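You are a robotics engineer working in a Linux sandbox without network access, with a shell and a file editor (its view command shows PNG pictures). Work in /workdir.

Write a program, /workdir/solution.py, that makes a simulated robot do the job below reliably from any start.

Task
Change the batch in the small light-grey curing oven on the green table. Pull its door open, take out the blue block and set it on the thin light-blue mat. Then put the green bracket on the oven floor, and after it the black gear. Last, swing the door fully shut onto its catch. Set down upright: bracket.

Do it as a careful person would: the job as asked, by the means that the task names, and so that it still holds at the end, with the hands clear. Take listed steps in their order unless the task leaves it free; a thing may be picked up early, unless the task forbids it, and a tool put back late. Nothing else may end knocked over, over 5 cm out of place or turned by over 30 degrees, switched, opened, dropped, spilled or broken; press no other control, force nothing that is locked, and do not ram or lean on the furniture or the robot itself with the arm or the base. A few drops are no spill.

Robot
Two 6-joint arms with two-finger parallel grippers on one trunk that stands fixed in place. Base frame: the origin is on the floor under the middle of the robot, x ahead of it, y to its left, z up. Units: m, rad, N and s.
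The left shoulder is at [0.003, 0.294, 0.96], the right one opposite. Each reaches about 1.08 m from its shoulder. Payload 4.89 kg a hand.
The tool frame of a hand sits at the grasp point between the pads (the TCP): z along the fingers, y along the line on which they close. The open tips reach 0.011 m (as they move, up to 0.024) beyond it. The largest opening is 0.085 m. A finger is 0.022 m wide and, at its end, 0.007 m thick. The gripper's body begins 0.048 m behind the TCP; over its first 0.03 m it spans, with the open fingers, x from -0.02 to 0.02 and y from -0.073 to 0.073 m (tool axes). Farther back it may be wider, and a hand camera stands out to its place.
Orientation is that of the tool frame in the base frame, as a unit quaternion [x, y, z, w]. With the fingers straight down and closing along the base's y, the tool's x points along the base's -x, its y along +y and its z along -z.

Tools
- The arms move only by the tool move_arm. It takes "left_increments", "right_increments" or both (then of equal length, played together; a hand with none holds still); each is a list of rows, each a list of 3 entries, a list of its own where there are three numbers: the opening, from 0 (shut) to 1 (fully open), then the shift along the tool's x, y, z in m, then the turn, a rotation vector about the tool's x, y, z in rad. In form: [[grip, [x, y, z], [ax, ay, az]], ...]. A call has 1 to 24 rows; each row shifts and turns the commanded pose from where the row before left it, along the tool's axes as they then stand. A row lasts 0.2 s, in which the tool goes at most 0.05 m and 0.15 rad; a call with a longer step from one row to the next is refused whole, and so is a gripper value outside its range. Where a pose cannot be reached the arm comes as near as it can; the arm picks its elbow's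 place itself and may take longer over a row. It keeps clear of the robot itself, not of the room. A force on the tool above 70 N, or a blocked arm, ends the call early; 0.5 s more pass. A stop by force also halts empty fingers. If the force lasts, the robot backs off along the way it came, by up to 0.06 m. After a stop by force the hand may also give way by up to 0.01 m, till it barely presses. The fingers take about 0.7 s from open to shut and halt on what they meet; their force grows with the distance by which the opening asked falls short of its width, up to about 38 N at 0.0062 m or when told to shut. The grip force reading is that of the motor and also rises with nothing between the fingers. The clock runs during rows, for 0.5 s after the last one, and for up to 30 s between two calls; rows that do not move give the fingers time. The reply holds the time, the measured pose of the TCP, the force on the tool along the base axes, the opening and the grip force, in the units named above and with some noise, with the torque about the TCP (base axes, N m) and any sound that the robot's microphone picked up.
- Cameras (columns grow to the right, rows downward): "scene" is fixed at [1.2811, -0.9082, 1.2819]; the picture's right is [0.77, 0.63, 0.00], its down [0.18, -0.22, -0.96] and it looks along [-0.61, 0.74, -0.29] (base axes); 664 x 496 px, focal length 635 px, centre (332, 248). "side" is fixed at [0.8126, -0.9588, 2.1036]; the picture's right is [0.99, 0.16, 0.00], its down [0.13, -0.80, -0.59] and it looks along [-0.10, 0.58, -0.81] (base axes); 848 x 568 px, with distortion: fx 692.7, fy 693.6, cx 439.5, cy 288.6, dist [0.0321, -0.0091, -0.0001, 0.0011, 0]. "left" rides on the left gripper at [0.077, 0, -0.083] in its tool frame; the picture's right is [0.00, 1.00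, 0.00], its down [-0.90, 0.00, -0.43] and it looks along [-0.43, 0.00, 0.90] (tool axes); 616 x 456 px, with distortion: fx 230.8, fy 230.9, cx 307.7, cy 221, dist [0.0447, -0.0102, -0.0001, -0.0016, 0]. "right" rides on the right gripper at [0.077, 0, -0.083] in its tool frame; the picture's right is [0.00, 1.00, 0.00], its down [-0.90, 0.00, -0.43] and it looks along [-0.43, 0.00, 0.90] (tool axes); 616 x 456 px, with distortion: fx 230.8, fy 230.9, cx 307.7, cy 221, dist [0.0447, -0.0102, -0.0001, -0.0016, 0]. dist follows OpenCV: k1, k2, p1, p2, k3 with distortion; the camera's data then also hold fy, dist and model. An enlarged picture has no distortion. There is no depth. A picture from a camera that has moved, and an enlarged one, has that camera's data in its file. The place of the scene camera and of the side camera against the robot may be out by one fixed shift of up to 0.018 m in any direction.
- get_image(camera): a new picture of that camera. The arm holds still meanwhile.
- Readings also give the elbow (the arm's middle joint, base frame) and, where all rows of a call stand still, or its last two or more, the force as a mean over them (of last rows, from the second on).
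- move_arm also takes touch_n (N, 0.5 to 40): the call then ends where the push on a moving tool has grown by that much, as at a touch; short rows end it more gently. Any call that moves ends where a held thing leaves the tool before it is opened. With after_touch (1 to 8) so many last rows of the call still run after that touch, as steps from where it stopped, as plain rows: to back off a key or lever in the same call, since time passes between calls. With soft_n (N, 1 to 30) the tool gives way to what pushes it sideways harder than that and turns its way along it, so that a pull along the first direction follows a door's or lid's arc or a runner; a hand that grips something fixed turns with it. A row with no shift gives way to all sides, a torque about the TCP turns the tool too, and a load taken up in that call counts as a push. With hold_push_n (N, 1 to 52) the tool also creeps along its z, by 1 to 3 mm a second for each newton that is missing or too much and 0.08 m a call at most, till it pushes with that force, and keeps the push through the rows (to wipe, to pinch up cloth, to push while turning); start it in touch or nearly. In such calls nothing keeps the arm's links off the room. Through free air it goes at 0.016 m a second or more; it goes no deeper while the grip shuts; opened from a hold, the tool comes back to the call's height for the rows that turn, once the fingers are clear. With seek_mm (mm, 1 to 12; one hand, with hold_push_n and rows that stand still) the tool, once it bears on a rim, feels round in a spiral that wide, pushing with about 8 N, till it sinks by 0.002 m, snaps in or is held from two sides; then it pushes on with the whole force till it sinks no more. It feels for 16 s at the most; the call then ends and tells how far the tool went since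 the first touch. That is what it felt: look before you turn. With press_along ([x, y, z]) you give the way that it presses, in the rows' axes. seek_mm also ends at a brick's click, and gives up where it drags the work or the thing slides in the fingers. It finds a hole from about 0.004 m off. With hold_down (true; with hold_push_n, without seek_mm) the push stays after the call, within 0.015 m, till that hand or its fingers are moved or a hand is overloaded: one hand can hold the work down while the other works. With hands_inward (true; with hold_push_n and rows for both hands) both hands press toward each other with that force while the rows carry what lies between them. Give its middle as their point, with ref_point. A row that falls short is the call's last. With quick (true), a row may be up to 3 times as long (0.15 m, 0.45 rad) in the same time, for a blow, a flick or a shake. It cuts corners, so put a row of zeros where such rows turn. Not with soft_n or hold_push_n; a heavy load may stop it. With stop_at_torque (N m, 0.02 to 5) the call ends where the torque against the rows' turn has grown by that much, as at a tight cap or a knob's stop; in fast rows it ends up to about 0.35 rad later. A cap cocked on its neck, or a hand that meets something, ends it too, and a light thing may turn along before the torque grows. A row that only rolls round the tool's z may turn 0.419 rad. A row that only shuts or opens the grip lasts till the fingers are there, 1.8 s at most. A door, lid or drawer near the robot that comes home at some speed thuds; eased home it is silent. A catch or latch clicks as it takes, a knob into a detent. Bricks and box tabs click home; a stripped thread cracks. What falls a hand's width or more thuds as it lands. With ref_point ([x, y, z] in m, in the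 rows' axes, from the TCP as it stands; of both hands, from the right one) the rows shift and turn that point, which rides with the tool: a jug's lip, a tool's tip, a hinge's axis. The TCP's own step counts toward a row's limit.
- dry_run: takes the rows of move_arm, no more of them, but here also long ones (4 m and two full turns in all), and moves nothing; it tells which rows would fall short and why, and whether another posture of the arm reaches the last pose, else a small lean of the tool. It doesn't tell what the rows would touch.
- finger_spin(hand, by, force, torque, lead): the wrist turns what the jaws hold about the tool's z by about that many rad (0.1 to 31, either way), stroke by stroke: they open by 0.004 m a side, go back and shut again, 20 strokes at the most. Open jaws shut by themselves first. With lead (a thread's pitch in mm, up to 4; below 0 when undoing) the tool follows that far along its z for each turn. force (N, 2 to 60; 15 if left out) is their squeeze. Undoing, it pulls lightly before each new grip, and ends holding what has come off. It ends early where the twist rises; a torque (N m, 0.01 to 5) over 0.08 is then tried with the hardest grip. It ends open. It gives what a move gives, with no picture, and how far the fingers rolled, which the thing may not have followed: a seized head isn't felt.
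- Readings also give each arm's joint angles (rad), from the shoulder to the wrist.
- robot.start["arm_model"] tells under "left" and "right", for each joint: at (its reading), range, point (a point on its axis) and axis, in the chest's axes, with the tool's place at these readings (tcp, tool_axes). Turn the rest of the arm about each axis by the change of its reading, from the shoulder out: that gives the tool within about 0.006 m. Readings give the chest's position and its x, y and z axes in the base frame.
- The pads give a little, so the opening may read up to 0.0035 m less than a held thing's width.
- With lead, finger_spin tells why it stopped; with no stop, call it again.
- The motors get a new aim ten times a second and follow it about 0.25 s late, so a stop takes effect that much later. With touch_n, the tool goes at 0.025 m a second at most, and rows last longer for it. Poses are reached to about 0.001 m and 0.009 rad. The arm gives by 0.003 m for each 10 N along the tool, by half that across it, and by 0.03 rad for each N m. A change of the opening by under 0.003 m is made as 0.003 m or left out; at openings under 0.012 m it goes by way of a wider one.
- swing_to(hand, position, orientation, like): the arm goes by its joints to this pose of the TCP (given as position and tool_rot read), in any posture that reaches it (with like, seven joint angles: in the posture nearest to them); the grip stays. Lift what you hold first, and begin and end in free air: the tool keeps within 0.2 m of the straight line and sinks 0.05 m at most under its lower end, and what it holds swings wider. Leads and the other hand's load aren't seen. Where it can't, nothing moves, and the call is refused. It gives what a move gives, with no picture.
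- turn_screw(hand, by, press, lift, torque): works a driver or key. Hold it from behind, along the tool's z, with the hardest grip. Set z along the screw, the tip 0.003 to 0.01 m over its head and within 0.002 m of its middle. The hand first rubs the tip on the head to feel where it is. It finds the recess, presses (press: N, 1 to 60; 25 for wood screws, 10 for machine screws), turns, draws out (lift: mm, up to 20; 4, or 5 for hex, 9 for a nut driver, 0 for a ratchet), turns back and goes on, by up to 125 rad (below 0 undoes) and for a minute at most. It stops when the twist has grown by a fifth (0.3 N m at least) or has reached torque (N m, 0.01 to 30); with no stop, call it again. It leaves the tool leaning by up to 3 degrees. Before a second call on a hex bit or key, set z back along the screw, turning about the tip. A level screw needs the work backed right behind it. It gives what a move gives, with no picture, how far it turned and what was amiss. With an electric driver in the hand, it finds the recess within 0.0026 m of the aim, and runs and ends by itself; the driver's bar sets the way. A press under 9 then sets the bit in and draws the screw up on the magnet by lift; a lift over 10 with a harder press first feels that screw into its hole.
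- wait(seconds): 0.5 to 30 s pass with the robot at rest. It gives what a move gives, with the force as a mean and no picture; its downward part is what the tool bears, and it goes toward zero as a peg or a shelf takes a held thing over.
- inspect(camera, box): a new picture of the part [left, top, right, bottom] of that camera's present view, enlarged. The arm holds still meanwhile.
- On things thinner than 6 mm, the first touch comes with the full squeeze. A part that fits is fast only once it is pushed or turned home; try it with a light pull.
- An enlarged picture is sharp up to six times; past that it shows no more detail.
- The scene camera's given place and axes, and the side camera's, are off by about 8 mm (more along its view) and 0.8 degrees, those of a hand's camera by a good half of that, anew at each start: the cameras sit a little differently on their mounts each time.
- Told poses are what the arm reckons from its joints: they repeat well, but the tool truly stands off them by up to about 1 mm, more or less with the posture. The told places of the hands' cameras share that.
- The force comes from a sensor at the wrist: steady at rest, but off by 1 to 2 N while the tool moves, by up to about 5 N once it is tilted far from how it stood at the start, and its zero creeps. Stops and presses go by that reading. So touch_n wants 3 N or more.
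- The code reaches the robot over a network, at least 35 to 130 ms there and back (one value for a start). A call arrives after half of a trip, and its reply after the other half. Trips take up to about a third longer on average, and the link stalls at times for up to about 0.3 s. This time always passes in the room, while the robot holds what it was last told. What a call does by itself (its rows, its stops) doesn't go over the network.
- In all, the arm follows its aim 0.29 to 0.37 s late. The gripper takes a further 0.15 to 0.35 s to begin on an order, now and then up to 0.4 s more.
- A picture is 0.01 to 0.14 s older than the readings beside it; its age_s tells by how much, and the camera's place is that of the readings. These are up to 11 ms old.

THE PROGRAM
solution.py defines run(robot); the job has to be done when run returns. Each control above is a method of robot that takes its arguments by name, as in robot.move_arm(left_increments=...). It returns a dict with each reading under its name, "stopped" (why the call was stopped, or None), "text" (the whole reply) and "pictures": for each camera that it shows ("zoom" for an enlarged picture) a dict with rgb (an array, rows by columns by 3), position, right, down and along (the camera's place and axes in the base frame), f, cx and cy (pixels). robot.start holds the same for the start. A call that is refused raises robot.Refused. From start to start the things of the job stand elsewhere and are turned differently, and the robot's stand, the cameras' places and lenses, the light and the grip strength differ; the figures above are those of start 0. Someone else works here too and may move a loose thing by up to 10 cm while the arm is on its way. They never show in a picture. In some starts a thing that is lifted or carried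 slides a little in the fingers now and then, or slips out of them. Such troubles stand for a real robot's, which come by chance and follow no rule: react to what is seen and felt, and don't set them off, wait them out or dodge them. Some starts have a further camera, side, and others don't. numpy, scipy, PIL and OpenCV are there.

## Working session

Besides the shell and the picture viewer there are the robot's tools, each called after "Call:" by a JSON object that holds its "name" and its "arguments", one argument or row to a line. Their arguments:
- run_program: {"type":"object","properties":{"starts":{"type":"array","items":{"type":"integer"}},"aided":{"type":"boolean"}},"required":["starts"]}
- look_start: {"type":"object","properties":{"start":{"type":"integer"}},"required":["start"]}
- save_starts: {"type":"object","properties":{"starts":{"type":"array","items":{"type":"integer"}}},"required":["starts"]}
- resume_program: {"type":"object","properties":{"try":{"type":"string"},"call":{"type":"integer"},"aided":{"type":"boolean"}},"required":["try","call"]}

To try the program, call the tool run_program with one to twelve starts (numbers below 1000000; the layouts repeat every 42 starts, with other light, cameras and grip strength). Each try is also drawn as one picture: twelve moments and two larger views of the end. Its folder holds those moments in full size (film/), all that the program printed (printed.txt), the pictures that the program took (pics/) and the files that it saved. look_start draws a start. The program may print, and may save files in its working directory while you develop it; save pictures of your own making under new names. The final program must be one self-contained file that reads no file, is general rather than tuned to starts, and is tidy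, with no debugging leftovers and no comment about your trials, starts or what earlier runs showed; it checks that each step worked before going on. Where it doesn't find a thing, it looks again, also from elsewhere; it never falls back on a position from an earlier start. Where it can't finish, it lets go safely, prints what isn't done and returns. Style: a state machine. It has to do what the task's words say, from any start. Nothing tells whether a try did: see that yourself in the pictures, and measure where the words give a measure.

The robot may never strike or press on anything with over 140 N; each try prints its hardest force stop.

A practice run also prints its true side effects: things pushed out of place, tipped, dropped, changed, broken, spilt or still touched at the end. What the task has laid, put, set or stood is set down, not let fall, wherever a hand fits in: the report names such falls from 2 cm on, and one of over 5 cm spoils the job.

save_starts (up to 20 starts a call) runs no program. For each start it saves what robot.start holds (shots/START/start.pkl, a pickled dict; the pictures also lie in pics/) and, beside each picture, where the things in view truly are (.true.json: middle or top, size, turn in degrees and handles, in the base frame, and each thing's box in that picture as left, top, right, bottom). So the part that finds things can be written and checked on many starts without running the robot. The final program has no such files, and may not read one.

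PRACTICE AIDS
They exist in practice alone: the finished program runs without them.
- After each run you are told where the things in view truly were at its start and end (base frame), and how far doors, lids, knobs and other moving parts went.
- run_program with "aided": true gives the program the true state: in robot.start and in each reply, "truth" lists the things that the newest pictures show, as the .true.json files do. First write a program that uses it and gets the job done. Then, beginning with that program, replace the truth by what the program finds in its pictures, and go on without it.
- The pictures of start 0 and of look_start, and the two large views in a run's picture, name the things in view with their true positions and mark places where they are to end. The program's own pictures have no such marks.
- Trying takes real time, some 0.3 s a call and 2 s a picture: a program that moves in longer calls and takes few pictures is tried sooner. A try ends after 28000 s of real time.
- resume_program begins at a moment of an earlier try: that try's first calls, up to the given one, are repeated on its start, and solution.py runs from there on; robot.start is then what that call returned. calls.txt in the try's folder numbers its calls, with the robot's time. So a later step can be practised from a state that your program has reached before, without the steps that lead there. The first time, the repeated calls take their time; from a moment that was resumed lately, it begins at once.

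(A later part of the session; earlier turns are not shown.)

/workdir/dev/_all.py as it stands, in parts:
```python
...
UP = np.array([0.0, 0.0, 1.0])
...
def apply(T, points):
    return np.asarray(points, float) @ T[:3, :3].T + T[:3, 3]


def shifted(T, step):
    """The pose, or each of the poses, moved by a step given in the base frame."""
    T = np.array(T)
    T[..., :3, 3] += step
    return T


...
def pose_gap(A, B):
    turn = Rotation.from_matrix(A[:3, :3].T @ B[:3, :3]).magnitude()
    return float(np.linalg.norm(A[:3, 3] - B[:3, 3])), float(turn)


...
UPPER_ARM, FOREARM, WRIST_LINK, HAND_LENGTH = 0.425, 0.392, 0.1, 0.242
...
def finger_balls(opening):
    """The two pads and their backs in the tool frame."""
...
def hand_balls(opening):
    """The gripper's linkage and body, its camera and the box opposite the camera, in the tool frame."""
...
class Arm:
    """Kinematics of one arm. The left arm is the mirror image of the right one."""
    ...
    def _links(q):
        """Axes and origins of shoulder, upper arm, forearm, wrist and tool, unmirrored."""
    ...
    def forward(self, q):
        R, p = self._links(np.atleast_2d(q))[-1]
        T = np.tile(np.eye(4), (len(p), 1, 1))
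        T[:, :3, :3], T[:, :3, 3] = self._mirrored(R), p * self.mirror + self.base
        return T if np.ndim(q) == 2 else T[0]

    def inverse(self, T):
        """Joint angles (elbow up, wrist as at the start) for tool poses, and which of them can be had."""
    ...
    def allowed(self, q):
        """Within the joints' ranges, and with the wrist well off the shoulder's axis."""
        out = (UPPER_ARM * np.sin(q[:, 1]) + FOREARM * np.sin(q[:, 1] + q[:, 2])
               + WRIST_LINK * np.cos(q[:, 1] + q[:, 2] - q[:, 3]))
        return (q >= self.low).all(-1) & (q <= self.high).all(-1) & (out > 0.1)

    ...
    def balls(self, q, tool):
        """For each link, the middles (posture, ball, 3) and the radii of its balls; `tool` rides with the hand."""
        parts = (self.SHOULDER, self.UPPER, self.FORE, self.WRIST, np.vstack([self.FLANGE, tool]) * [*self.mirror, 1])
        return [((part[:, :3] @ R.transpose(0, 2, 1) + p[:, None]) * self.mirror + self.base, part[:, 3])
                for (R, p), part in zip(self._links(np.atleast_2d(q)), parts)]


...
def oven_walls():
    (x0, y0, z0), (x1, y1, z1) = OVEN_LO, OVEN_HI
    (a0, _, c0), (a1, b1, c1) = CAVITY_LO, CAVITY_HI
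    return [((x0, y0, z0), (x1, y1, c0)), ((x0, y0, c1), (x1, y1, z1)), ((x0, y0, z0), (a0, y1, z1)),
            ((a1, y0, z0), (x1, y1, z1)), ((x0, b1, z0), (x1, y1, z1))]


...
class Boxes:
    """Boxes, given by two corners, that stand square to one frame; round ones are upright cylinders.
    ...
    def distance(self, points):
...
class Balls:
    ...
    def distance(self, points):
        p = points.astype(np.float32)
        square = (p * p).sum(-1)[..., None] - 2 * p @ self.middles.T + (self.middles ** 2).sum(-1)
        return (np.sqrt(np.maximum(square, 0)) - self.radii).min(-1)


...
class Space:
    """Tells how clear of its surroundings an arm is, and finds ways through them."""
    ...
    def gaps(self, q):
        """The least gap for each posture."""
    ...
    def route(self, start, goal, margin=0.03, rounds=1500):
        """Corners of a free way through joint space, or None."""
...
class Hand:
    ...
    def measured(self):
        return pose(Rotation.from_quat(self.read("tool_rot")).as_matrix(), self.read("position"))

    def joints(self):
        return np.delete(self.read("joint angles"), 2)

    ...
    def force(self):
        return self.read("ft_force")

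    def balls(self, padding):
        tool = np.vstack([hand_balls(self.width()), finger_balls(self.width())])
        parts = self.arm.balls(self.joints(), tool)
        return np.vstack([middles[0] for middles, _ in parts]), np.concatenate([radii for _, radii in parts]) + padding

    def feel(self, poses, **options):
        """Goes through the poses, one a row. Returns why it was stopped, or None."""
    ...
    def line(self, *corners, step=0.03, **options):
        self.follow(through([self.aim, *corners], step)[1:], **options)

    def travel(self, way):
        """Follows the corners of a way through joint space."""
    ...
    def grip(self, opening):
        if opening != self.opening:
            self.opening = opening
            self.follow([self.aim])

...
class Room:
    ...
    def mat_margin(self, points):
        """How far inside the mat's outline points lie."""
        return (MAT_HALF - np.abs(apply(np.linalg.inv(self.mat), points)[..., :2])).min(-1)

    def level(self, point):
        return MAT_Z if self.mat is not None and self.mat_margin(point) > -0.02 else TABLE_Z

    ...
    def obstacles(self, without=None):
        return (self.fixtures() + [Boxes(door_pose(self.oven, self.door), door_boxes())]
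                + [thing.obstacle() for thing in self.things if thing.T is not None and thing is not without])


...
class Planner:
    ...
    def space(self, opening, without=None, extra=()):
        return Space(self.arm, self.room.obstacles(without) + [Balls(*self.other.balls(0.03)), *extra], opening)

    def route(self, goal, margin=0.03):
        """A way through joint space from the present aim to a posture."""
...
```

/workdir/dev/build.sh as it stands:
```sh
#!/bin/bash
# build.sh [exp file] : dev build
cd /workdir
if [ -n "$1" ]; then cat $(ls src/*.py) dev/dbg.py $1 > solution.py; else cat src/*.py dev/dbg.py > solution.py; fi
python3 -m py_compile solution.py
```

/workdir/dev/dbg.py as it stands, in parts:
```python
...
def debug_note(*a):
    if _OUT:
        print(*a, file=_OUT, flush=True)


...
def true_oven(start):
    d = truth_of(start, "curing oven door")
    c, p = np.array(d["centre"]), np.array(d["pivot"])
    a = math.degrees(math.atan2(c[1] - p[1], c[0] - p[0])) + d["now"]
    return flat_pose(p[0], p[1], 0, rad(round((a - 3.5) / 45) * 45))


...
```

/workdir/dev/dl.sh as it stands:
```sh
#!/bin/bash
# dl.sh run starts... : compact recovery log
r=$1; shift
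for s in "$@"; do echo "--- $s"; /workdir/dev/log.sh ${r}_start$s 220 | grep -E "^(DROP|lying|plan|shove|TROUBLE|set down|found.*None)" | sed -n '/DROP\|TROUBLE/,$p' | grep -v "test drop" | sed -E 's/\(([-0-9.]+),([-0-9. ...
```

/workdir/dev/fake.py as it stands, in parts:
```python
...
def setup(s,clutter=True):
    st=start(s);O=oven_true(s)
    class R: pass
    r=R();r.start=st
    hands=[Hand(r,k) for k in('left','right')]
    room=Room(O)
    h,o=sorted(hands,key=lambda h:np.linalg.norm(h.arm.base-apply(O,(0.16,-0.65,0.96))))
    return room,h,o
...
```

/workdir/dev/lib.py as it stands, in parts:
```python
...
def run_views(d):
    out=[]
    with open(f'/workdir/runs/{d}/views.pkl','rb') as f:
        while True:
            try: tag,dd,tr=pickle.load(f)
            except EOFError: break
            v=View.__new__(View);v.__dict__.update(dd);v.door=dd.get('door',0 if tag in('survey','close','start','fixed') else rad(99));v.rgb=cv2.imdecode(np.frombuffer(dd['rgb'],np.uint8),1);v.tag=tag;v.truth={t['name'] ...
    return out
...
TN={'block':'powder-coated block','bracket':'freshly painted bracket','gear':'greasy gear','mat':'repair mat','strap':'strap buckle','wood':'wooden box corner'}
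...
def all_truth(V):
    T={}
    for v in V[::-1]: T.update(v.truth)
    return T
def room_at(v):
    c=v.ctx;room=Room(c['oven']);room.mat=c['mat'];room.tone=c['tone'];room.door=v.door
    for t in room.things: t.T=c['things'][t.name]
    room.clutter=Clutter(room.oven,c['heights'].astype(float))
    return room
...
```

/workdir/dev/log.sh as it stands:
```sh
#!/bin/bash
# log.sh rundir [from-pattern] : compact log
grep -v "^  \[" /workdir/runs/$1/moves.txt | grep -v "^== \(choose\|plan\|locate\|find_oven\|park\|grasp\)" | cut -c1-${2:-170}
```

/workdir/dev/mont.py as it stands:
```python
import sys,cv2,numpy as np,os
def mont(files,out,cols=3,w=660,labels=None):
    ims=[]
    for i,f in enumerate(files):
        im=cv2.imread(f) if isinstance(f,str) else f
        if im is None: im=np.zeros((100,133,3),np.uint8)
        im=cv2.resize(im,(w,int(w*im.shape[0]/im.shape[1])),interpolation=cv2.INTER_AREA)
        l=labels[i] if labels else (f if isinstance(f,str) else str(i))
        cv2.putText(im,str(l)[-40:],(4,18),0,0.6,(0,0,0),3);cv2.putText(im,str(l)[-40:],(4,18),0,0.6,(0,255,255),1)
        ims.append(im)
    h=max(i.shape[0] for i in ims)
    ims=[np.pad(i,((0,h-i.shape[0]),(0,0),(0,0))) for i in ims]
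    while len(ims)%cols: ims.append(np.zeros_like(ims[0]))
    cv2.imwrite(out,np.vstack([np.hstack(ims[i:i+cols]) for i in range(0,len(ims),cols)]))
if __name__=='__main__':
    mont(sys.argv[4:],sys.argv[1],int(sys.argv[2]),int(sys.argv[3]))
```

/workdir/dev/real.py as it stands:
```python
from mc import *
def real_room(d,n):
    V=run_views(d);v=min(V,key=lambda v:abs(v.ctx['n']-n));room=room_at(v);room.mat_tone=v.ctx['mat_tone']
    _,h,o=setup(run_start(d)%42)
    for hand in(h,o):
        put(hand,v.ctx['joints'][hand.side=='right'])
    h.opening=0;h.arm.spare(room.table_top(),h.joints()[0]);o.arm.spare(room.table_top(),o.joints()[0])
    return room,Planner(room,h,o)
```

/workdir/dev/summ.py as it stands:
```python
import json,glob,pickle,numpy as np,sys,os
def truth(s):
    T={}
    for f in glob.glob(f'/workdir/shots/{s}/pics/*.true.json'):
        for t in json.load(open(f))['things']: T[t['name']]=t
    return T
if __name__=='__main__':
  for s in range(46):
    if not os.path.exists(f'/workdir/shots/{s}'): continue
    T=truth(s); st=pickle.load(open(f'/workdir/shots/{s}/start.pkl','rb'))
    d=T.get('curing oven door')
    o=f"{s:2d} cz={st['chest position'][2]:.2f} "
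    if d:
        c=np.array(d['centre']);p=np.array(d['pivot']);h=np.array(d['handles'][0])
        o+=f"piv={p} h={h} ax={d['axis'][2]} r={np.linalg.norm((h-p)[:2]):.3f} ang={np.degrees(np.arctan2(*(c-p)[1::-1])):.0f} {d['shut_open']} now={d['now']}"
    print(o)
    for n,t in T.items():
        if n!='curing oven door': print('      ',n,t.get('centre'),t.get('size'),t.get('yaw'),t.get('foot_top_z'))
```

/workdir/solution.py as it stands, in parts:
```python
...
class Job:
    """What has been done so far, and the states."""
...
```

```bash
cd /workdir/dev; ./log.sh 032_start3 130 | grep -E "^(found block|shove|plan|TROUBLE|DROP|lying|still there block)" | head -32; N=16 ./dl.sh 032 4; grep -E "hold_push" ../runs/032_start3/moves.txt | cut -c1-260
```

```text
found block (0.175,0.116,0.940,78) q=0.96 err [-3.8 -1.8  0. ] -2deg h=0.025
found block (0.175,0.115,0.940,76) q=0.96 err [-2.6 -1.5  0. ] -0deg h=0.025
shove drag 0.02 (0.130,0.070,0.940,76)
still there block 0.0022 0.9
still there block 0.0014 0.94
still there block 0.0022 0.96
found block (0.132,0.072,0.940,76) q=0.96 err [-1.2 -2.5  0. ] -0deg h=0.025
shove twist 0.011 (0.092,0.072,0.940,105)
still there block 0.0015 0.95
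still there block 0.0018 0.94
still there block 0.003 0.94
found block (0.088,0.068,0.940,108) q=0.96 err [-3.4 -0.2  0. ] -1deg h=0.025
shove drag 0.02 (0.160,0.070,0.940,108)
still there block 0.0015 0.63
still there block 0.0016 0.95
still there block 0.002 0.96
found block (0.154,0.067,0.940,121) q=0.97 err [-2.6 -1.2  0. ] 0deg h=0.025
plan block 19mm p45 h105 w0.05 z0.949 (0.154,0.067,0.940,121) -> (0.175,-0.170,0.903,105)
still there block 0.0018 0.92
still there block 0.0021 0.94
still there block 0.0025 0.95
DROP block (0.154,0.008,0.949,121) 0.008
TROUBLE stopped in row 1 (left hand): the held thing left the tool; the commanded pose is now the measured one
lying block (0.171,-0.022,0.911,90) tilt 13 z 0.900..0.947 q=0.98 err [ 1. -0. -0.] TRUE tilt 15 z [0.9, 0.948] [143]
plan block 10mm p52 h105 w0.05 z0.928 (0.171,-0.022,0.911,98) -> (0.175,-0.170,0.903,105)
still there block 0.0007 0.97
still there block 0.0011 0.96
still there block 0.0005 0.96
found block (0.174,-0.170,0.903,103) q=0.86 err [-2.6 -0.7  0. ] 2deg h=0.025
plan bracket 11mm p39u h135 w0.006 z0.957 (0.564,-0.207,0.900,-82) -> (0.107,0.115,0.940,45)
DROP bracket (0.107,0.019,0.957,45) 0.007
TROUBLE test drop
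--- 4
DROP block (0.099,-0.009,135) -0.009
lying block (0.099,-0.032,129) tilt 90 q=0.97 err [ 0. -2. -2.] TRUE tilt 89 [111]
plan block 15mm p30 h30 w0.025 z0.982 (0.099,-0.032,129) -> (0.244,-0.150,-60)
dz 0.0034
lying block (0.246,-0.151,-61) tilt 90 q=1.00 err [ 0. -2.  0.] TRUE tilt 90 [143]
plan block 19mm p39 h-165 w0.05 z0.965 (0.246,-0.151,-61) -> (0.225,-0.160,15)
dz 0.0025
plan bracket 17mm p24 h90 w0.006 z0.957 (0.560,-0.281,-172) -> (0.107,0.155,180)
DROP bracket (0.107,0.020,180) 0.02
lying bracket (0.105,-0.004,179) tilt 90 q=0.99 err [ 1. -1. -2.] TRUE tilt 87 [200]
plan bracket 17mm p24 h-150 w0.006 z1.000 (0.105,-0.004,179) -> (0.140,-0.250,120)
dz 0.0026
plan bracket 18mm p24 h135 w0.006 z0.960 (0.142,-0.252,120) -> (0.107,0.115,45)
dz 0.0003
plan gear 18mm p45 h105 w0.025 z0.957 (0.628,-0.197,45) -> (0.182,0.095,45)
DROP gear (0.182,0.003,45) 0.003
  [70] t=112.5 l n=8 ['hold_push_n', 'press_along'] off=0.4mm/0.006 F=[ 3.5 -1.   5.4] w=0.0000 gf=34.8  
  [107] t=176.6 l n=9 ['hold_push_n', 'press_along'] off=1.2mm/0.005 F=[0.  4.  7.1] w=0.0000 gf=34.8  
```

```bash
cd /workdir; dev/build.sh && sed -i 's/rolls = (0, 180) if self.choosy == 1 else .*/rolls = (50, 130, 230, 310)/' solution.py && grep -n "rolls = " solution.py; cat >> solution.py <<'E'


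def _stop(self):
    print("stop after the block")
Job.set_down = _stop
E
grep -l "^shove" runs/029_*/moves.txt | while read f; do echo $f $(grep -c "^shove drag" $f) $(grep -c "^shove twist" $f); done
```

```text
1592:        rolls = (50, 130, 230, 310)
runs/029_start240/moves.txt 2 0
runs/029_start242/moves.txt 3 1
runs/029_start243/moves.txt 2 1
runs/029_start244/moves.txt 3 2
runs/029_start245/moves.txt 2 2
runs/029_start246/moves.txt 3 2
runs/029_start247/moves.txt 2 1
runs/029_start248/moves.txt 3 1
runs/029_start249/moves.txt 3 1
runs/029_start250/moves.txt 1 0
```

Call:
{"name": "run_program", "arguments": {
  "starts": [3,244],
  "aided": true
}}

```text
start 3: the program ran to its end; ended at 215 s after 127 calls; force stops 0; side effects: coated plate is still touched; picture: runs/033_start3/film.png
truly, at the start (base frame, m): curing oven door middle [0.929, 0.318, 1.049], turned to 0.0 degrees (shut 0.0, open 105.0); powder-coated block middle [1.031, 0.293, 0.952], turned 166.0 degrees; repair mat middle [0.743, 0.267, 0.901], turned -171.0 degrees; freshly painted bracket middle [0.713, -0.097, 0.93], turned -172.0 degrees; greasy gear middle [0.664, 0.007, 0.92], turned 35.0 degrees
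truly, at the end (base frame, m): curing oven door middle [0.772, 0.49, 1.049], turned to 102.1 degrees (shut 0.0, open 105.0); powder-coated block middle [0.746, 0.292, 0.933], turned -149.0 degrees; repair mat middle [0.743, 0.267, 0.901], turned -171.0 degrees; freshly painted bracket middle [0.713, -0.097, 0.93], turned -172.0 degrees; floor of the curing oven top [1.08, 0.31, 0.94], turned -90.0 degrees; greasy gear middle [0.664, 0.007, 0.92], turned 35.0 degrees; strap buckle middle [0.739, 0.197, 0.909], turned -163.0 degrees; assembly table left top drawer middle [0.81, 0.17, 0.786], slid to 0.0 (shut 0.0, open 0.383); curing oven dial middle [0.93, 0.12, 1.03], turned to -0.0 degrees (shut 0.0, open 270.0); assembly table left second drawer middle [0.81, 0.17, 0.686], slid to 0.0 (shut 0.0, open 0.383); wooden box corner middle [0.87, -0.073, 0.935], turned -90.0 degrees; assembly table left third drawer middle [0.801, 0.17, 0.562], slid to 0.0 (shut 0.0, open 0.383)
truly, parts that move: curing oven door turns from 0 (shut) to 105 (open) degrees: 0 at the start, 0 to 102.2 on the way, 102.1 at the end; curing oven dial turns from 0 (shut) to 270 (open) degrees: -0 at the start, -0 to -0 on the way, -0 at the end; glue gun switch turns from 0 (shut) to 50 (open) degrees: -0 at the start, -0 to -0 on the way, -0 at the end; glue gun trigger slides from 0 (shut) to 3 (open) mm: -0 at the start, -0 to -0 on the way, -0 at the end; assembly table left top drawer slides from 0 (shut) to 383 (open) mm: 0 at the start, 0 to 0 on the way, 0 at the end; glue stick slides from 0 (shut) to 45 (open) mm: 0 at the start, 0 to 0 on the way, 0 at the end; assembly table left second drawer slides from 0 (shut) to 383 (open) mm: 0 at the start, 0 to 0 on the way, 0 at the end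; assembly table left third drawer slides from 0 (shut) to 383 (open) mm: 0 at the start, 0 to 0 on the way, 0 at the end
stop after the block

start 244: the program ran to its end; ended at 546 s after 256 calls; force stops 0; side effects: none; picture: runs/033_start244/film.png
truly, at the start (base frame, m): curing oven door middle [0.679, -0.432, 1.049], turned to 0.0 degrees (shut 0.0, open 105.0); powder-coated block middle [0.836, -0.472, 0.952], turned 116.0 degrees; repair mat middle [0.49, -0.388, 0.901], turned 90.0 degrees; freshly painted bracket middle [0.424, -0.568, 0.93], turned 156.0 degrees; greasy gear middle [0.402, -0.845, 0.92], turned 120.0 degrees; strap buckle middle [0.422, -0.373, 0.909], turned 98.0 degrees
truly, at the end (base frame, m): curing oven door middle [0.522, -0.258, 1.049], turned to 102.7 degrees (shut 0.0, open 105.0); powder-coated block middle [0.839, -0.47, 0.952], turned 118.0 degrees; repair mat middle [0.49, -0.388, 0.901], turned 90.0 degrees; freshly painted bracket middle [0.464, -0.562, 0.93], turned 147.0 degrees; floor of the curing oven top [0.83, -0.44, 0.94], turned -90.0 degrees; greasy gear middle [0.402, -0.845, 0.92], turned 120.0 degrees; curing oven dial middle [0.68, -0.63, 1.03], turned to -0.0 degrees (shut 0.0, open 270.0); strap buckle middle [0.422, -0.373, 0.909], turned 98.0 degrees; assembly table left top drawer middle [0.56, -0.58, 0.786], slid to 0.0 (shut 0.0, open 0.383); wooden box corner middle [0.62, -0.773, 0.935], turned -90.0 degrees; assembly table left second drawer middle [0.56, -0.58, 0.686], slid to 0.0 (shut 0.0, open 0.383); glue gun trigger middle [0.842, -0.88, 0.995], slid to -0.0 (shut 0.0, open 0.003)
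truly, parts that move: curing oven door turns from 0 (shut) to 105 (open) degrees: 0 at the start, 0 to 102.7 on the way, 102.7 at the end; curing oven dial turns from 0 (shut) to 270 (open) degrees: -0 at the start, -0 to -0 on the way, -0 at the end; glue gun switch turns from 0 (shut) to 50 (open) degrees: -0 at the start, -0 to -0 on the way, -0 at the end; glue gun trigger slides from 0 (shut) to 3 (open) mm: -0 at the start, -0 to -0 on the way, -0 at the end; glue stick slides from 0 (shut) to 45 (open) mm: 0 at the start, 0 to 0 on the way, 0 at the end; heat gun switch turns from 0 (shut) to 50 (open) degrees: -0 at the start, -0 to -0 on the way, -0 at the end; assembly table left top drawer slides from 0 (shut) to 383 (open) mm: 0 at the start, 0 to 0 on the way, 0 at the end; assembly table left second drawer slides from 0 (shut) to 383 (open) mm: 0 at the start, 0 to 0 on the way, 0 at the end
Trouble: stopped in row 3 (right hand): the arm was blocked (forearm on something outside); the commanded pose is now the measure
Trouble: stopped in row 4 (right hand): the arm was blocked (forearm on something outside); the commanded pose is now the measure
Trouble: stopped in row 4 (right hand): the arm was blocked (forearm on something outside); the commanded pose is now the measure
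Trouble: stopped in row 3 (right hand): the arm was blocked (forearm on something outside); the commanded pose is now the measure
Trouble: stopped in row 3 (right hand): the arm was blocked (forearm on something outside); the commanded pose is now the measure
Trouble: stopped in row 3 (right hand): the arm was blocked (forearm on something outside); the commanded pose is now the measure
Trouble: stopped in row 3 (right hand): the arm was blocked (forearm on something outside); the commanded pose is now the measure
Trouble: stopped in row 3 (right hand): the arm was blocked (forearm on something outside); the commanded pose is now the measure
Trouble: stopped in row 4 (right hand): the arm was blocked (forearm on something outside); the commanded pose is now the measure
Trouble: stopped in row 3 (right hand): the arm was blocked (forearm on something outside); the commanded pose is now the measure
Trouble: stopped in row 3 (right hand): the arm was blocked (forearm on something outside); the commanded pose is now the measure
Trouble: stopped in row 4 (right hand): the arm was blocked (forearm on something outside); the commanded pose is now the measure
Trouble: stopped in row 4 (right hand): the arm was blocked (forearm on something outside); the commanded pose is now the measure
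Not done: the block isn't on the mat; the bracket isn't in the oven; the gear isn't in the oven; the door isn't known to be shut on its catch.
```

```bash
cd /workdir/dev; ./log.sh 033_start3 130 | grep -E "^(found block|shove|plan|TROUBLE)" | head -12; echo; ./log.sh 033_start244 130 | grep -E "^(found block|shove|plan|TROUBLE)" | head -12; grep -B9 -A6 -m1 "^TROUBLE" ../runs/033_start244/moves.txt | cut -c1-220; echo; ./log.sh 029_start244 130 | grep -E "^(found block|shove|plan block)" | head -14
```

```text
found block (0.174,0.116,0.940,-103) q=0.97 err [3.2 2.1 0. ] -1deg h=0.025
found block (0.175,0.116,0.940,-103) q=0.96 err [3.8 1.6 0. ] -1deg h=0.025
shove drag 0.02 (0.160,0.070,0.940,-103)
found block (0.162,0.070,0.940,-103) q=0.97 err [2.2 2.  0. ] -1deg h=0.025
shove twist 0.009 (0.226,0.082,0.940,-55)
found block (0.217,0.087,0.940,137) q=0.97 err [-2.9  0.8  0. ] 0deg h=0.025
shove drag 0.02 (0.130,0.070,0.940,137)
found block (0.140,0.070,0.940,127) q=0.97 err [-3.1 -0.8  0. ] 1deg h=0.025
plan block 19mm p45 h120 w0.05 z0.949 (0.140,0.070,0.940,127) -> (0.175,-0.170,0.903,120)

found block (0.190,0.175,0.940,-152) q=0.96 err [2.8 8.  0. ] -2deg h=0.025
found block (0.189,0.172,0.940,27) q=0.96 err [-0.7 -5.7  0. ] -1deg h=0.025
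shove twist 0.016 (0.151,0.208,0.940,65)
TROUBLE stopped in row 3 (right hand): the arm was blocked (forearm on something outside); the commanded pose is now the measured 
found block (0.189,0.173,0.940,27) q=0.96 err [-1.  -6.3  0. ] -1deg h=0.025
shove twist 0.016 (0.151,0.209,0.940,65)
TROUBLE stopped in row 4 (right hand): the arm was blocked (forearm on something outside); the commanded pose is now the measured 
found block (0.188,0.175,0.940,-152) q=0.97 err [1.9 5.1 0. ] -0deg h=0.025
shove twist 0.016 (0.151,0.210,0.940,-115)
TROUBLE stopped in row 4 (right hand): the arm was blocked (forearm on something outside); the commanded pose is now the measured 
found block (0.187,0.175,0.940,-150) q=0.96 err [1.4 5.4 0. ] -2deg h=0.025
shove twist 0.016 (0.152,0.207,0.940,-115)
dim
  truth check err [-0.7 -5.7  0. ] -1deg h=0.025 {'tilt': 0}
still there block 0.0068 0.86
  [67] t=107.2 r n=3 ['touch_n'] off=9.2mm/0.013 F=[-1.3  0.8 -0.2] w=0.0000 gf=27.7  ['the right forearm leant on something, up to 62 N', 'hardest press of base, trunk or arm so far: 62 N']
resync 0.0092 0.015
dim
  truth check err [-0.7 -5.7  0. ] -1deg h=0.025 {'tilt': 0}
still there block 0.0065 0.81
  [71] t=110.5 r n=24 ['touch_n'] off=65.0mm/0.018 F=[-1.3  0.4 -0.8] w=0.0000 gf=28.2 stopped in row 3 (right hand): the arm was blocked (forearm on something outside); the commanded pose is now the measured one ['the r
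TROUBLE stopped in row 3 (right hand): the arm was blocked (forearm on something outside); the commanded pose is now the measured one
== draw_back block [71] cpu=12
  [72] t=119.5 r n=8 ['touch_n'] off=0.2mm/0.002 F=[-0.7  0.6 -0.3] w=0.0000 gf=27.8  ['hardest press of base, trunk or arm so far: 69 N']
== choose block [72] cpu=12
== locate block [72] cpu=12
  [73] t=123.9 r n=18  off=0.6mm/0.005 F=[-1.   0.5  0.1] w=0.0000 gf=27.9  ['hardest press of base, trunk or arm so far: 69 N']
  [76] t=126.4 r n=3  off=0.3mm/0.004 F=[-1.4  0.6  0.7] w=0.0000 gf=28.1  ['hardest press of base, trunk or arm so far: 69 N']

found block (0.190,0.173,0.940,-152) q=0.96 
found block (0.190,0.173,0.940,-152) q=0.97 
shove drag 0.02 (0.130,0.135,0.940,-152)
found block (0.132,0.134,0.940,-154) q=0.98 
shove twist 0.02 (0.094,0.172,0.940,-115)
found block (0.207,0.193,0.940,-153) q=0.97 
shove drag 0.018 (0.160,0.100,0.940,-153)
found block (0.161,0.101,0.940,-153) q=0.99 
shove twist 0.02 (0.123,0.138,0.940,-115)
found block (0.122,0.134,0.940,73) q=0.97 
shove drag 0.02 (0.160,0.100,0.940,73)
found block (0.157,0.103,0.940,-98) q=0.98 
plan block 19mm p52u h75 w0.05 z0.949 (0.157,0.103,0.940,-98) -> (0.110,-0.155,0.903,-105)
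found block (0.108,-0.159,0.903,-107) q=0.98 
```

View /workdir/runs/033_start244/film.png

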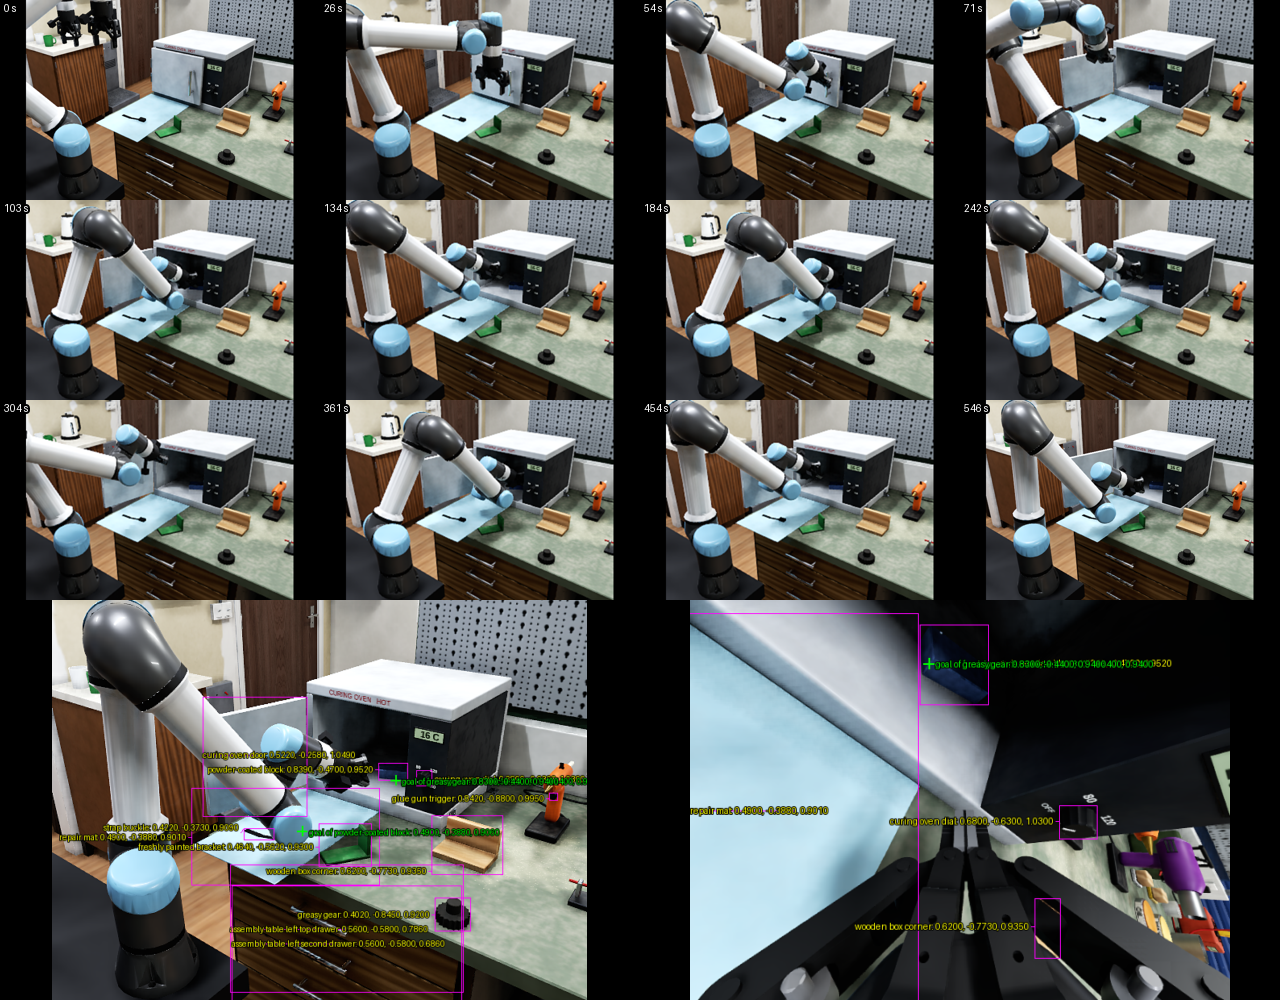

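```bash
cd /workdir/dev; sed -n 60,90p lib.py; cat > t50.py <<'E'
from real import *
d='033_start244'
V=run_views(d)
for v in V:
    n=v.ctx['n']
    if not (55<n<72 or 80<n<92): continue
    room=room_at(v);_,h,o=setup(244%42);q=v.ctx['joints'][1]
    parts=h.arm.balls(q,np.vstack([hand_balls(0),finger_balls(0)]))
    m,r=parts[2];m=m[0];L=apply(np.linalg.inv(room.oven),m)
    t=all_truth([v]).get(TN['bracket'])
    print(n,v.tag,'fore end',L[-5].round(3),L[-1].round(3),'gaps',[round(float((ob.distance(m)-r).min()),3) for ob in room.obstacles()],'bracket',loc(room,room.bracket.T),t and (t['centre'],t['yaw']))
E
python3 t50.py; grep -n "leant" ../runs/033_start244/moves.txt | cut -c1-200 | head -5; grep -l "leant on" ../runs/0[2-3]*/moves.txt
```

```text
    out=[]
    with open(f'/workdir/runs/{d}/views.pkl','rb') as f:
        while True:
            try: tag,dd,tr=pickle.load(f)
            except EOFError: break
            v=View.__new__(View);v.__dict__.update(dd);v.door=dd.get('door',0 if tag in('survey','close','start','fixed') else rad(99));v.rgb=cv2.imdecode(np.frombuffer(dd['rgb'],np.uint8),1);v.tag=tag;v.truth={t['name']:t for t in tr};out.append(v)
    return out
def run_start(d): return int(d.split('start')[1])
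def run_oven(d): return oven_true(run_start(d)%42)
def RUNS(): return sorted(os.path.basename(os.path.dirname(f)) for f in glob.glob('/workdir/runs/*/views.pkl') if '012_start7' not in f)
TN={'block':'powder-coated block','bracket':'freshly painted bracket','gear':'greasy gear','mat':'repair mat','strap':'strap buckle','wood':'wooden box corner'}
def tpose(t,name=None): return flat_pose(t['centre'][0],t['centre'][1],t['foot_top_z'][0],rad(t['yaw']))
def all_truth(V):
    T={}
    for v in V[::-1]: T.update(v.truth)
    return T
def room_at(v):
    c=v.ctx;room=Room(c['oven']);room.mat=c['mat'];room.tone=c['tone'];room.door=v.door
    for t in room.things: t.T=c['things'][t.name]
    room.clutter=Clutter(room.oven,c['heights'].astype(float))
    return room
def tmask(v,th,T,er=0):
    m=np.zeros(v.rgb.shape[:2],np.uint8)
    for part in th.parts: cv2.fillConvexPoly(m,cv2.convexHull(v.project(apply(T,part)).round().astype(np.int32)),1)
    if er>0: m=cv2.erode(m,np.ones((2*er+1,)*2,np.uint8))
    if er<0: m=cv2.dilate(m,np.ones((-2*er+1,)*2,np.uint8))
    return m>0
def NEW(k=16): return [d for d in RUNS() if int(d[:3])>=k]
def load_run(d):
    "views with the final mounts, and a room factory"
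    V=run_views(d);c=V[-1].ctx
56 inside fore end [ 0.269 -0.443  1.216] [ 0.157 -0.378  1.216] gaps [0.354, 0.27, 0.295, 0.284, 0.182, 0.523, 0.291, 0.385] bracket (0.28,-0.24,-115) ([0.424, -0.568, 0.93], 156.0)
59 inside fore end [ 0.334 -0.361  1.183] [ 0.225 -0.291  1.183] gaps [0.267, 0.236, 0.366, 0.239, 0.221, 0.435, 0.205, 0.293] bracket (0.28,-0.24,-115) ([0.424, -0.568, 0.93], 156.0)
62 check fore end [ 0.272 -0.34   1.123] [ 0.15  -0.294  1.123] gaps [0.274, 0.176, 0.315, 0.17, 0.149, 0.407, 0.168, 0.293] bracket (0.28,-0.24,-115) ([0.424, -0.568, 0.93], 156.0)
65 dim fore end [ 0.305 -0.225  1.047] [ 0.182 -0.182  1.047] gaps [0.174, 0.1, 0.325, 0.099, 0.155, 0.278, 0.044, 0.219] bracket (0.28,-0.24,-115) ([0.424, -0.568, 0.93], 156.0)
66 check fore end [ 0.305 -0.225  1.047] [ 0.182 -0.182  1.047] gaps [0.174, 0.1, 0.325, 0.099, 0.155, 0.278, 0.044, 0.219] bracket (0.28,-0.24,-115) ([0.424, -0.568, 0.93], 156.0)
69 dim fore end [ 0.32  -0.175  1.02 ] [ 0.197 -0.132  1.02 ] gaps [0.122, 0.073, 0.35, 0.106, 0.158, 0.225, 0.02, 0.206] bracket (0.28,-0.24,-115) ([0.431, -0.569, 0.94], 155.0)
70 check fore end [ 0.32  -0.175  1.02 ] [ 0.197 -0.132  1.02 ] gaps [0.122, 0.073, 0.35, 0.106, 0.158, 0.225, 0.02, 0.206] bracket (0.28,-0.24,-115) ([0.431, -0.569, 0.94], 155.0)
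81 check fore end [ 0.273 -0.341  1.123] [ 0.151 -0.294  1.123] gaps [0.274, 0.176, 0.315, 0.17, 0.149, 0.408, 0.168, 0.293] bracket (0.28,-0.24,-115) ([0.426, -0.568, 0.93], 155.0)
84 dim fore end [ 0.306 -0.223  1.048] [ 0.183 -0.18   1.048] gaps [0.172, 0.101, 0.327, 0.101, 0.155, 0.277, 0.044, 0.219] bracket (0.28,-0.24,-115) ([0.426, -0.568, 0.93], 155.0)
85 check fore end [ 0.306 -0.223  1.048] [ 0.183 -0.18   1.048] gaps [0.172, 0.101, 0.327, 0.101, 0.155, 0.277, 0.044, 0.219] bracket (0.28,-0.24,-115) ([0.426, -0.568, 0.93], 155.0)
88 dim fore end [ 0.321 -0.173  1.021] [ 0.198 -0.131  1.021] gaps [0.121, 0.074, 0.351, 0.108, 0.158, 0.225, 0.021, 0.206] bracket (0.28,-0.24,-115) ([0.435, -0.569, 0.942], 154.0)
89 check fore end [ 0.321 -0.173  1.021] [ 0.198 -0.131  1.021] gaps [0.121, 0.074, 0.351, 0.108, 0.158, 0.225, 0.021, 0.206] bracket (0.28,-0.24,-115) ([0.435, -0.569, 0.942], 154.0)
58:  [67] t=107.2 r n=3 ['touch_n'] off=9.2mm/0.013 F=[-1.3  0.8 -0.2] w=0.0000 gf=27.7  ['the right forearm leant on something, up to 62 N', 'hardest press of base, trunk or arm so far: 62 N']
63:  [71] t=110.5 r n=24 ['touch_n'] off=65.0mm/0.018 F=[-1.3  0.4 -0.8] w=0.0000 gf=28.2 stopped in row 3 (right hand): the arm was blocked (forearm on something outside); the commanded pose is now t
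83:  [86] t=144.7 r n=3 ['touch_n'] off=8.6mm/0.012 F=[-1.2  0.6 -0.2] w=0.0000 gf=27.8  ['the right forearm leant on something, up to 57 N', 'hardest press of base, trunk or arm so far: 69 N']
88:  [90] t=148.1 r n=24 ['touch_n'] off=61.1mm/0.017 F=[-1.   0.8 -0.8] w=0.0000 gf=28.3 stopped in row 4 (right hand): the arm was blocked (forearm on something outside); the commanded pose is now t
108:  [105] t=183.6 r n=4 ['touch_n'] off=23.4mm/0.017 F=[-1.   0.7 -0.5] w=0.0000 gf=28.0 stopped in row 4 (right hand): the arm was blocked (forearm on something outside); the commanded pose is now 
../runs/033_start244/moves.txt
```

```bash
cd /workdir; cat > dev/exp_probe.py <<'E'


def _probe(self):
    room, hand, arm = self.room, self.hand, self.hand.arm
    hand.grip(0.0)
    rng = np.random.default_rng(1)
    N = 40000
    q = rng.uniform(arm.low, arm.high, (N, 6))
    q[:, 1] = rng.uniform(0.0, 1.3, N)
    c = (1.0 - arm.base[2] - UPPER_ARM * np.cos(q[:, 1])) / FOREARM
    q[:, 2] = np.arccos(np.clip(c, -1, 1)) - q[:, 1]
    q = q[arm.allowed(q) & (np.abs(c) < 1) & (np.abs(q[:, 5]) < 2.7) & (q[:, 4] > 0.35) & (q[:, 4] < 2.7)]
    sp = self.planner.space(0.0)
    parts = arm.balls(q, sp.tool)
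    L = apply(np.linalg.inv(room.oven), parts[2][0][:, -3])
    W = apply(np.linalg.inv(room.oven), parts[3][0][:, 0])
    low_tool = (parts[4][0][..., 2] - parts[4][1]).min(1)
    q = q[(L[:, 1] > -0.25) & (W[:, 1] > -0.25) & (L[:, 0] > 0.05) & (W[:, 0] > 0.05) & (low_tool > 0.95)]
    q = q[sp.gaps(q) > 0.02]
    q2, ok = arm.inverse(shifted(arm.forward(q), -0.06 * UP))
    sp2 = Space(arm, [o for k, o in enumerate(sp.obstacles) if k != 1] + [Boxes(room.oven, [oven_walls()[0]])], 0.0)
    keep = ok & (sp2.gaps(q2) > 0.015) & (np.abs(q2 - q).max(1) < 0.4)
    q = q[keep]
    slope, link = np.degrees(q[:, 1] + q[:, 2]) - 90, -np.degrees(q[:, 1] + q[:, 2] - q[:, 3])
    print("candidates", len(q), "slope", slope.min().round(), slope.max().round(), "link", link.min().round(), link.max().round())
    for s, l in [(45, 0), (30, 0), (60, 0), (15, 0), (45, 180), (45, 30), (45, 60), (45, 90), (45, 135), (30, 65), (60, 65)]:
        k = int(np.argmin(np.abs(slope - s) + 0.5 * np.abs(link - l)))
        try:
            hand.travel(self.planner.route(q[k], 0.025))
            top, note = hand.aim, ""
            for _ in range(30):
                why = hand.feel([shifted(hand.aim, -0.002 * UP)] * 2)
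                note = why or " ".join(x for x in hand.reading["text"].split("\n") if "leant" in x)
                if note:
                    break
            j = hand.joints()
            P = arm.balls(j, sp.tool)
            lows = [round(float((m[0, :, 2] - r).min()), 4) for m, r in P[2:]]
            at = P[2][0][0, -3]
            print(f"slope {math.degrees(j[1] + j[2]) - 90:.0f} link {-math.degrees(j[1] + j[2] - j[3]):.0f} axis z {at[2]:.4f} level {room.level(at)} model lows {lows} lag {pose_gap(hand.aim, hand.measured())[0]:.4f} {note[:70]}")
            hand.aim = hand.measured()
            hand.line(top)
        except Trouble as e:
            print("trouble", str(e)[:100])
Job.choose = _probe
E
dev/build.sh dev/exp_probe.py
```

```text
(no output)
```

Call:
{"name": "run_program", "arguments": {
  "starts": [4],
  "aided": true
}}

```text
start 4: the program ran to its end; ended at 279 s after 230 calls; force stops 0; side effects: none; picture: runs/034_start4/film.png
truly, at the start (base frame, m): curing oven door middle [0.644, 0.034, 1.049], turned to 0.0 degrees (shut 0.0, open 105.0); powder-coated block middle [0.76, 0.247, 0.952], turned -87.0 degrees; repair mat middle [0.589, -0.158, 0.901], turned -117.0 degrees; freshly painted bracket middle [0.73, -0.462, 0.93], turned 143.0 degrees; floor of the curing oven top [0.757, 0.134, 0.94], turned -45.0 degrees; greasy gear middle [0.838, -0.449, 0.92], turned -104.0 degrees; strap buckle middle [0.644, -0.202, 0.909], turned -109.0 degrees; curing oven dial middle [0.785, -0.106, 1.03], turned to -0.0 degrees (shut 0.0, open 270.0)
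truly, at the end (base frame, m): curing oven door middle [0.644, 0.034, 1.049], turned to 0.0 degrees (shut 0.0, open 105.0); powder-coated block middle [0.76, 0.247, 0.952], turned -87.0 degrees; repair mat middle [0.589, -0.158, 0.901], turned -117.0 degrees; freshly painted bracket middle [0.73, -0.462, 0.93], turned 143.0 degrees; floor of the curing oven top [0.757, 0.134, 0.94], turned -45.0 degrees; greasy gear middle [0.838, -0.449, 0.92], turned -104.0 degrees; curing oven dial middle [0.785, -0.106, 1.03], turned to -0.0 degrees (shut 0.0, open 270.0); strap buckle middle [0.644, -0.202, 0.909], turned -109.0 degrees; wooden box corner middle [0.926, -0.332, 0.935], turned -45.0 degrees; assembly table left top drawer middle [0.665, -0.155, 0.786], slid to 0.0 (shut 0.0, open 0.383); glue gun trigger middle [1.076, -0.168, 0.995], slid to -0.0 (shut 0.0, open 0.003); glue gun switch middle [1.093, -0.151, 1.063], turned to -0.0 degrees (shut 0.0, open 50.0); glue gun middle [1.075, -0.17, 0.977], turned -45.0 degrees; assembly table left second drawer middle [0.665, -0.155, 0.686], slid to 0.0 (shut 0.0, open 0.383); glue stick middle [1.146, -0.099, 1.035], slid to 0.0 (shut 0.0, open 0.045); cable joint clamped in its holder middle [1.032, -0.467, 0.923], turned -45.0 degrees
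truly, parts that move: curing oven door turns from 0 (shut) to 105 (open) degrees: 0 at the start, 0 to 0 on the way, 0 at the end; curing oven dial turns from 0 (shut) to 270 (open) degrees: -0 at the start, -0 to -0 on the way, -0 at the end; glue gun switch turns from 0 (shut) to 50 (open) degrees: -0 at the start, -0 to -0 on the way, -0 at the end; glue gun trigger slides from 0 (shut) to 3 (open) mm: -0 at the start, -0 to -0 on the way, -0 at the end; glue stick slides from 0 (shut) to 45 (open) mm: 0 at the start, 0 to 0 on the way, 0 at the end; assembly table left top drawer slides from 0 (shut) to 383 (open) mm: 0 at the start, 0 to 0 on the way, 0 at the end; assembly table left second drawer slides from 0 (shut) to 383 (open) mm: 0 at the start, 0 to 0 on the way, 0 at the end
candidates 9 slope 28.0 51.0 link -199.0 129.0
slope 51 link 85 axis z 0.9684 level 0.903 model lows [0.9234, 0.8965, 1.005] lag 0.0012 the right forearm leant on something, up to 5 N
slope 51 link 85 axis z 0.9685 level 0.903 model lows [0.9235, 0.8966, 1.005] lag 0.0006 the right forearm leant on something, up to 5 N
slope 51 link 86 axis z 0.9685 level 0.903 model lows [0.9235, 0.8966, 1.0053] lag 0.0010 the right forearm leant on something, up to 7 N
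slope 51 link 85 axis z 0.9687 level 0.903 model lows [0.9237, 0.8968, 1.0053] lag 0.0008 the right forearm leant on something, up to 6 N
slope 31 link 129 axis z 0.9640 level 0.903 model lows [0.919, 0.8983, 0.9785] lag 0.0023 the right forearm leant on something, up to 16 N
slope 51 link 85 axis z 0.9685 level 0.903 model lows [0.9235, 0.8966, 1.0041] lag 0.0005 the right forearm leant on something, up to 9 N
slope 51 link 86 axis z 0.9692 level 0.903 model lows [0.9242, 0.8973, 1.007] lag 0.0010 the right forearm leant on something, up to 6 N
slope 51 link 86 axis z 0.9684 level 0.903 model lows [0.9234, 0.8965, 1.006] lag 0.0003 the right forearm leant on something, up to 5 N
slope 31 link 128 axis z 0.9652 level 0.903 model lows [0.9202, 0.8992, 0.9807] lag 0.0015 the right forearm leant on something, up to 7 N
slope 51 link 86 axis z 0.9685 level 0.903 model lows [0.9235, 0.8966, 1.0062] lag 0.0015 the right forearm leant on something, up to 9 N
slope 51 link 85 axis z 0.9687 level 0.903 model lows [0.9237, 0.8968, 1.005] lag 0.0006 the right forearm leant on something, up to 5 N
```

```bash
cd /workdir; cat > dev/exp_probe.py <<'E'


def _frames(arm, q):
    "axes (mirrored back) and origins of the forearm's end, the wrist and the flange's housing"
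    L = arm._links(np.atleast_2d(q))
    z, link = L[4][0][:, :, 2], L[3][0][:, :, 0]
    F = np.stack([link, np.cross(z, link), z], -1)
    return [(L[2][0], L[3][1]), (L[3][0], L[3][1]), (F, L[4][1] - HAND_LENGTH * z)]


def _probe(self):
    room, hand, arm = self.room, self.hand, self.hand.arm
    room.oven = true_oven(self.robot.start)
    hand.grip(0.0)
    rng = np.random.default_rng(1)
    sp = self.planner.space(0.0)
    inv = np.linalg.inv(room.oven)
    faces = {"table": (2, 0.900, 1, (0.03, -0.27, 0), (0.7, -0.04, 9)), "top": (2, 1.1985, 1, (0.04, 0.06, 0), (0.36, 0.34, 9)),
             "side": (0, 0.3972, 1, (-9, 0.06, 0.95), (9, 0.34, 1.16)), "left": (0, -0.004, -1, (-9, 0.06, 0.95), (9, 0.34, 1.16)),
             "door": (1, 0.0046, -1, (0.03, -9, 0.96), (0.2, 9, 1.14))}
    cands = []
    nf = len(Arm.FLANGE)
    for _ in range(12):
        q = rng.uniform(arm.low, arm.high, (40000, 6))
        q[:, 5] = rng.uniform(-2.6, 2.6, len(q))
        q = q[arm.allowed(q) & (q[:, 4] > 0.33) & (q[:, 4] < 2.72) & (q[:, 1] > -0.3) & (q[:, 1] < 1.3)]
        W = apply(inv, arm._links(q)[3][1] * arm.mirror + arm.base)
        q = q[(W[:, 0] > -0.3) & (W[:, 0] < 0.8) & (W[:, 1] > -0.4) & (W[:, 2] > 0.95) & (W[:, 2] < 1.45)]
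        P = arm.balls(q, sp.tool[::3])
        groups = [(P[2][0], P[2][1]), (P[3][0], P[3][1]), (P[4][0][:, :nf], P[4][1][:nf]), (P[4][0][:, nf:], P[4][1][nf:])]
        groups = [(apply(inv, m), r) for m, r in groups]
        for name, (ax, at, sg, lo, hi) in faces.items():
            n = np.zeros(3)
            n[ax] = -sg
            nb = room.oven[:3, :3] @ n
            for k in range(3):
                m, r = groups[k]
                if k == 0:
                    m, r = m[:, -7:], r[-7:]
                g = sg * (m[..., ax] - at) - r
                i = g.argmin(1)
                near = m[np.arange(len(m)), i]
                ok = (g.min(1) > 0.02) & (g.min(1) < 0.09) & (near > lo).all(1) & (near < hi).all(1)
                if name == "table":
                    ok &= np.abs(room.mat_margin(apply(room.oven, near))) > 0.04
                if not ok.any():
                    continue
                T = arm.forward(q[ok])
                d = g.min(1)[ok]
                qa, oka = arm.inverse(shifted(T, (d - 0.036)[:, None] * nb))
                qb, okb = arm.inverse(shifted(T, (d + 0.012)[:, None] * nb))
                good = oka & okb & (np.abs(qa - qb).max(1) < 0.35)
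                qa, qb = qa[good], qb[good]
                if not len(qa):
                    continue
                Pb = arm.balls(qb, sp.tool)
                gb = [(Pb[2][0], Pb[2][1]), (Pb[3][0], Pb[3][1]), (Pb[4][0][:, :nf], Pb[4][1][:nf]), (Pb[4][0][:, nf:], Pb[4][1][nf:]), (Pb[1][0], Pb[1][1])]
                solid = [sp.obstacles[j] for j in (0, 1, 4)]
                rest = [o for o in sp.obstacles if o not in solid]
                good = sp.gaps(qa) > 0.022
                for j, (m2, r2) in enumerate(gb):
                    good &= np.min([(o.distance(m2) - r2).min(1) for o in rest], 0) > 0.02
                    good &= np.min([(o.distance(m2) - r2).min(1) for o in solid], 0) > (-0.02 if j == k else 0.012 if j > 2 else -0.012)
                for a, b in zip(qa[good], qb[good]):
                    cands.append((k, name, a, nb, _frames(arm, b)[k][0][0].T @ (nb * arm.mirror)))
    print("candidates", collections.Counter((c[0], c[1]) for c in cands))
    out = []
    for k, count in ((0, 16), (1, 14), (2, 14)):
        C = [c for c in cands if c[0] == k]
        if not C:
            continue
        D = np.array([c[4] for c in C])
        far = np.full(len(C), 9.0)
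        for _ in range(count):
            i = int(far.argmax())
            if far[i] < 0.12:
                break
            far = np.minimum(far, np.linalg.norm(D - D[i], axis=1))
            _, name, qa, nb, _ = C[i]
            ax, at, sg, _, _ = faces[name]
            try:
                hand.travel(self.planner.route(qa, 0.035))
                top, note = hand.aim, ""
                for _ in range(20):
                    why = hand.feel([shifted(hand.aim, 0.003 * nb)])
                    note = " ".join(x for x in hand.reading["text"].split("\n") if "leant" in x) or why or ("force" if np.linalg.norm(hand.force()) > 9 else "")
                    if note:
                        break
                j = hand.joints()
                P = arm.balls(j, sp.tool)
                if name == "table":
                    m, r = P[2 + k]
                    at = room.level(m[0, np.argmin(m[0, :, 2] - r)])
                lows = [round(float((sg * (apply(inv, m[0])[:, ax] - at) - r).min()), 4) for m, r in
                        [(P[2][0][:, -7:], P[2][1][-7:]), P[3], (P[4][0][:, :nf], P[4][1][:nf])]]
                fr = [((R[0].T @ (nb * arm.mirror)).round(3).tolist(), round(float(sg * (apply(inv, p[0] * arm.mirror + arm.base)[ax] - at)), 4)) for R, p in _frames(arm, j)]
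                out.append((k, name, note, lows, fr, j))
                debug_note("PROBE", k, name, fr[k], "gaps", lows, note[:70])
                hand.aim = hand.measured()
                hand.line(top)
            except Trouble as e:
                debug_note("PROBE trouble", str(e)[:100])
    _pickle.dump(out, open("probe.pkl", "wb"))
Job.choose = _probe
E
dev/build.sh dev/exp_probe.py
```

```text
(no output)
```

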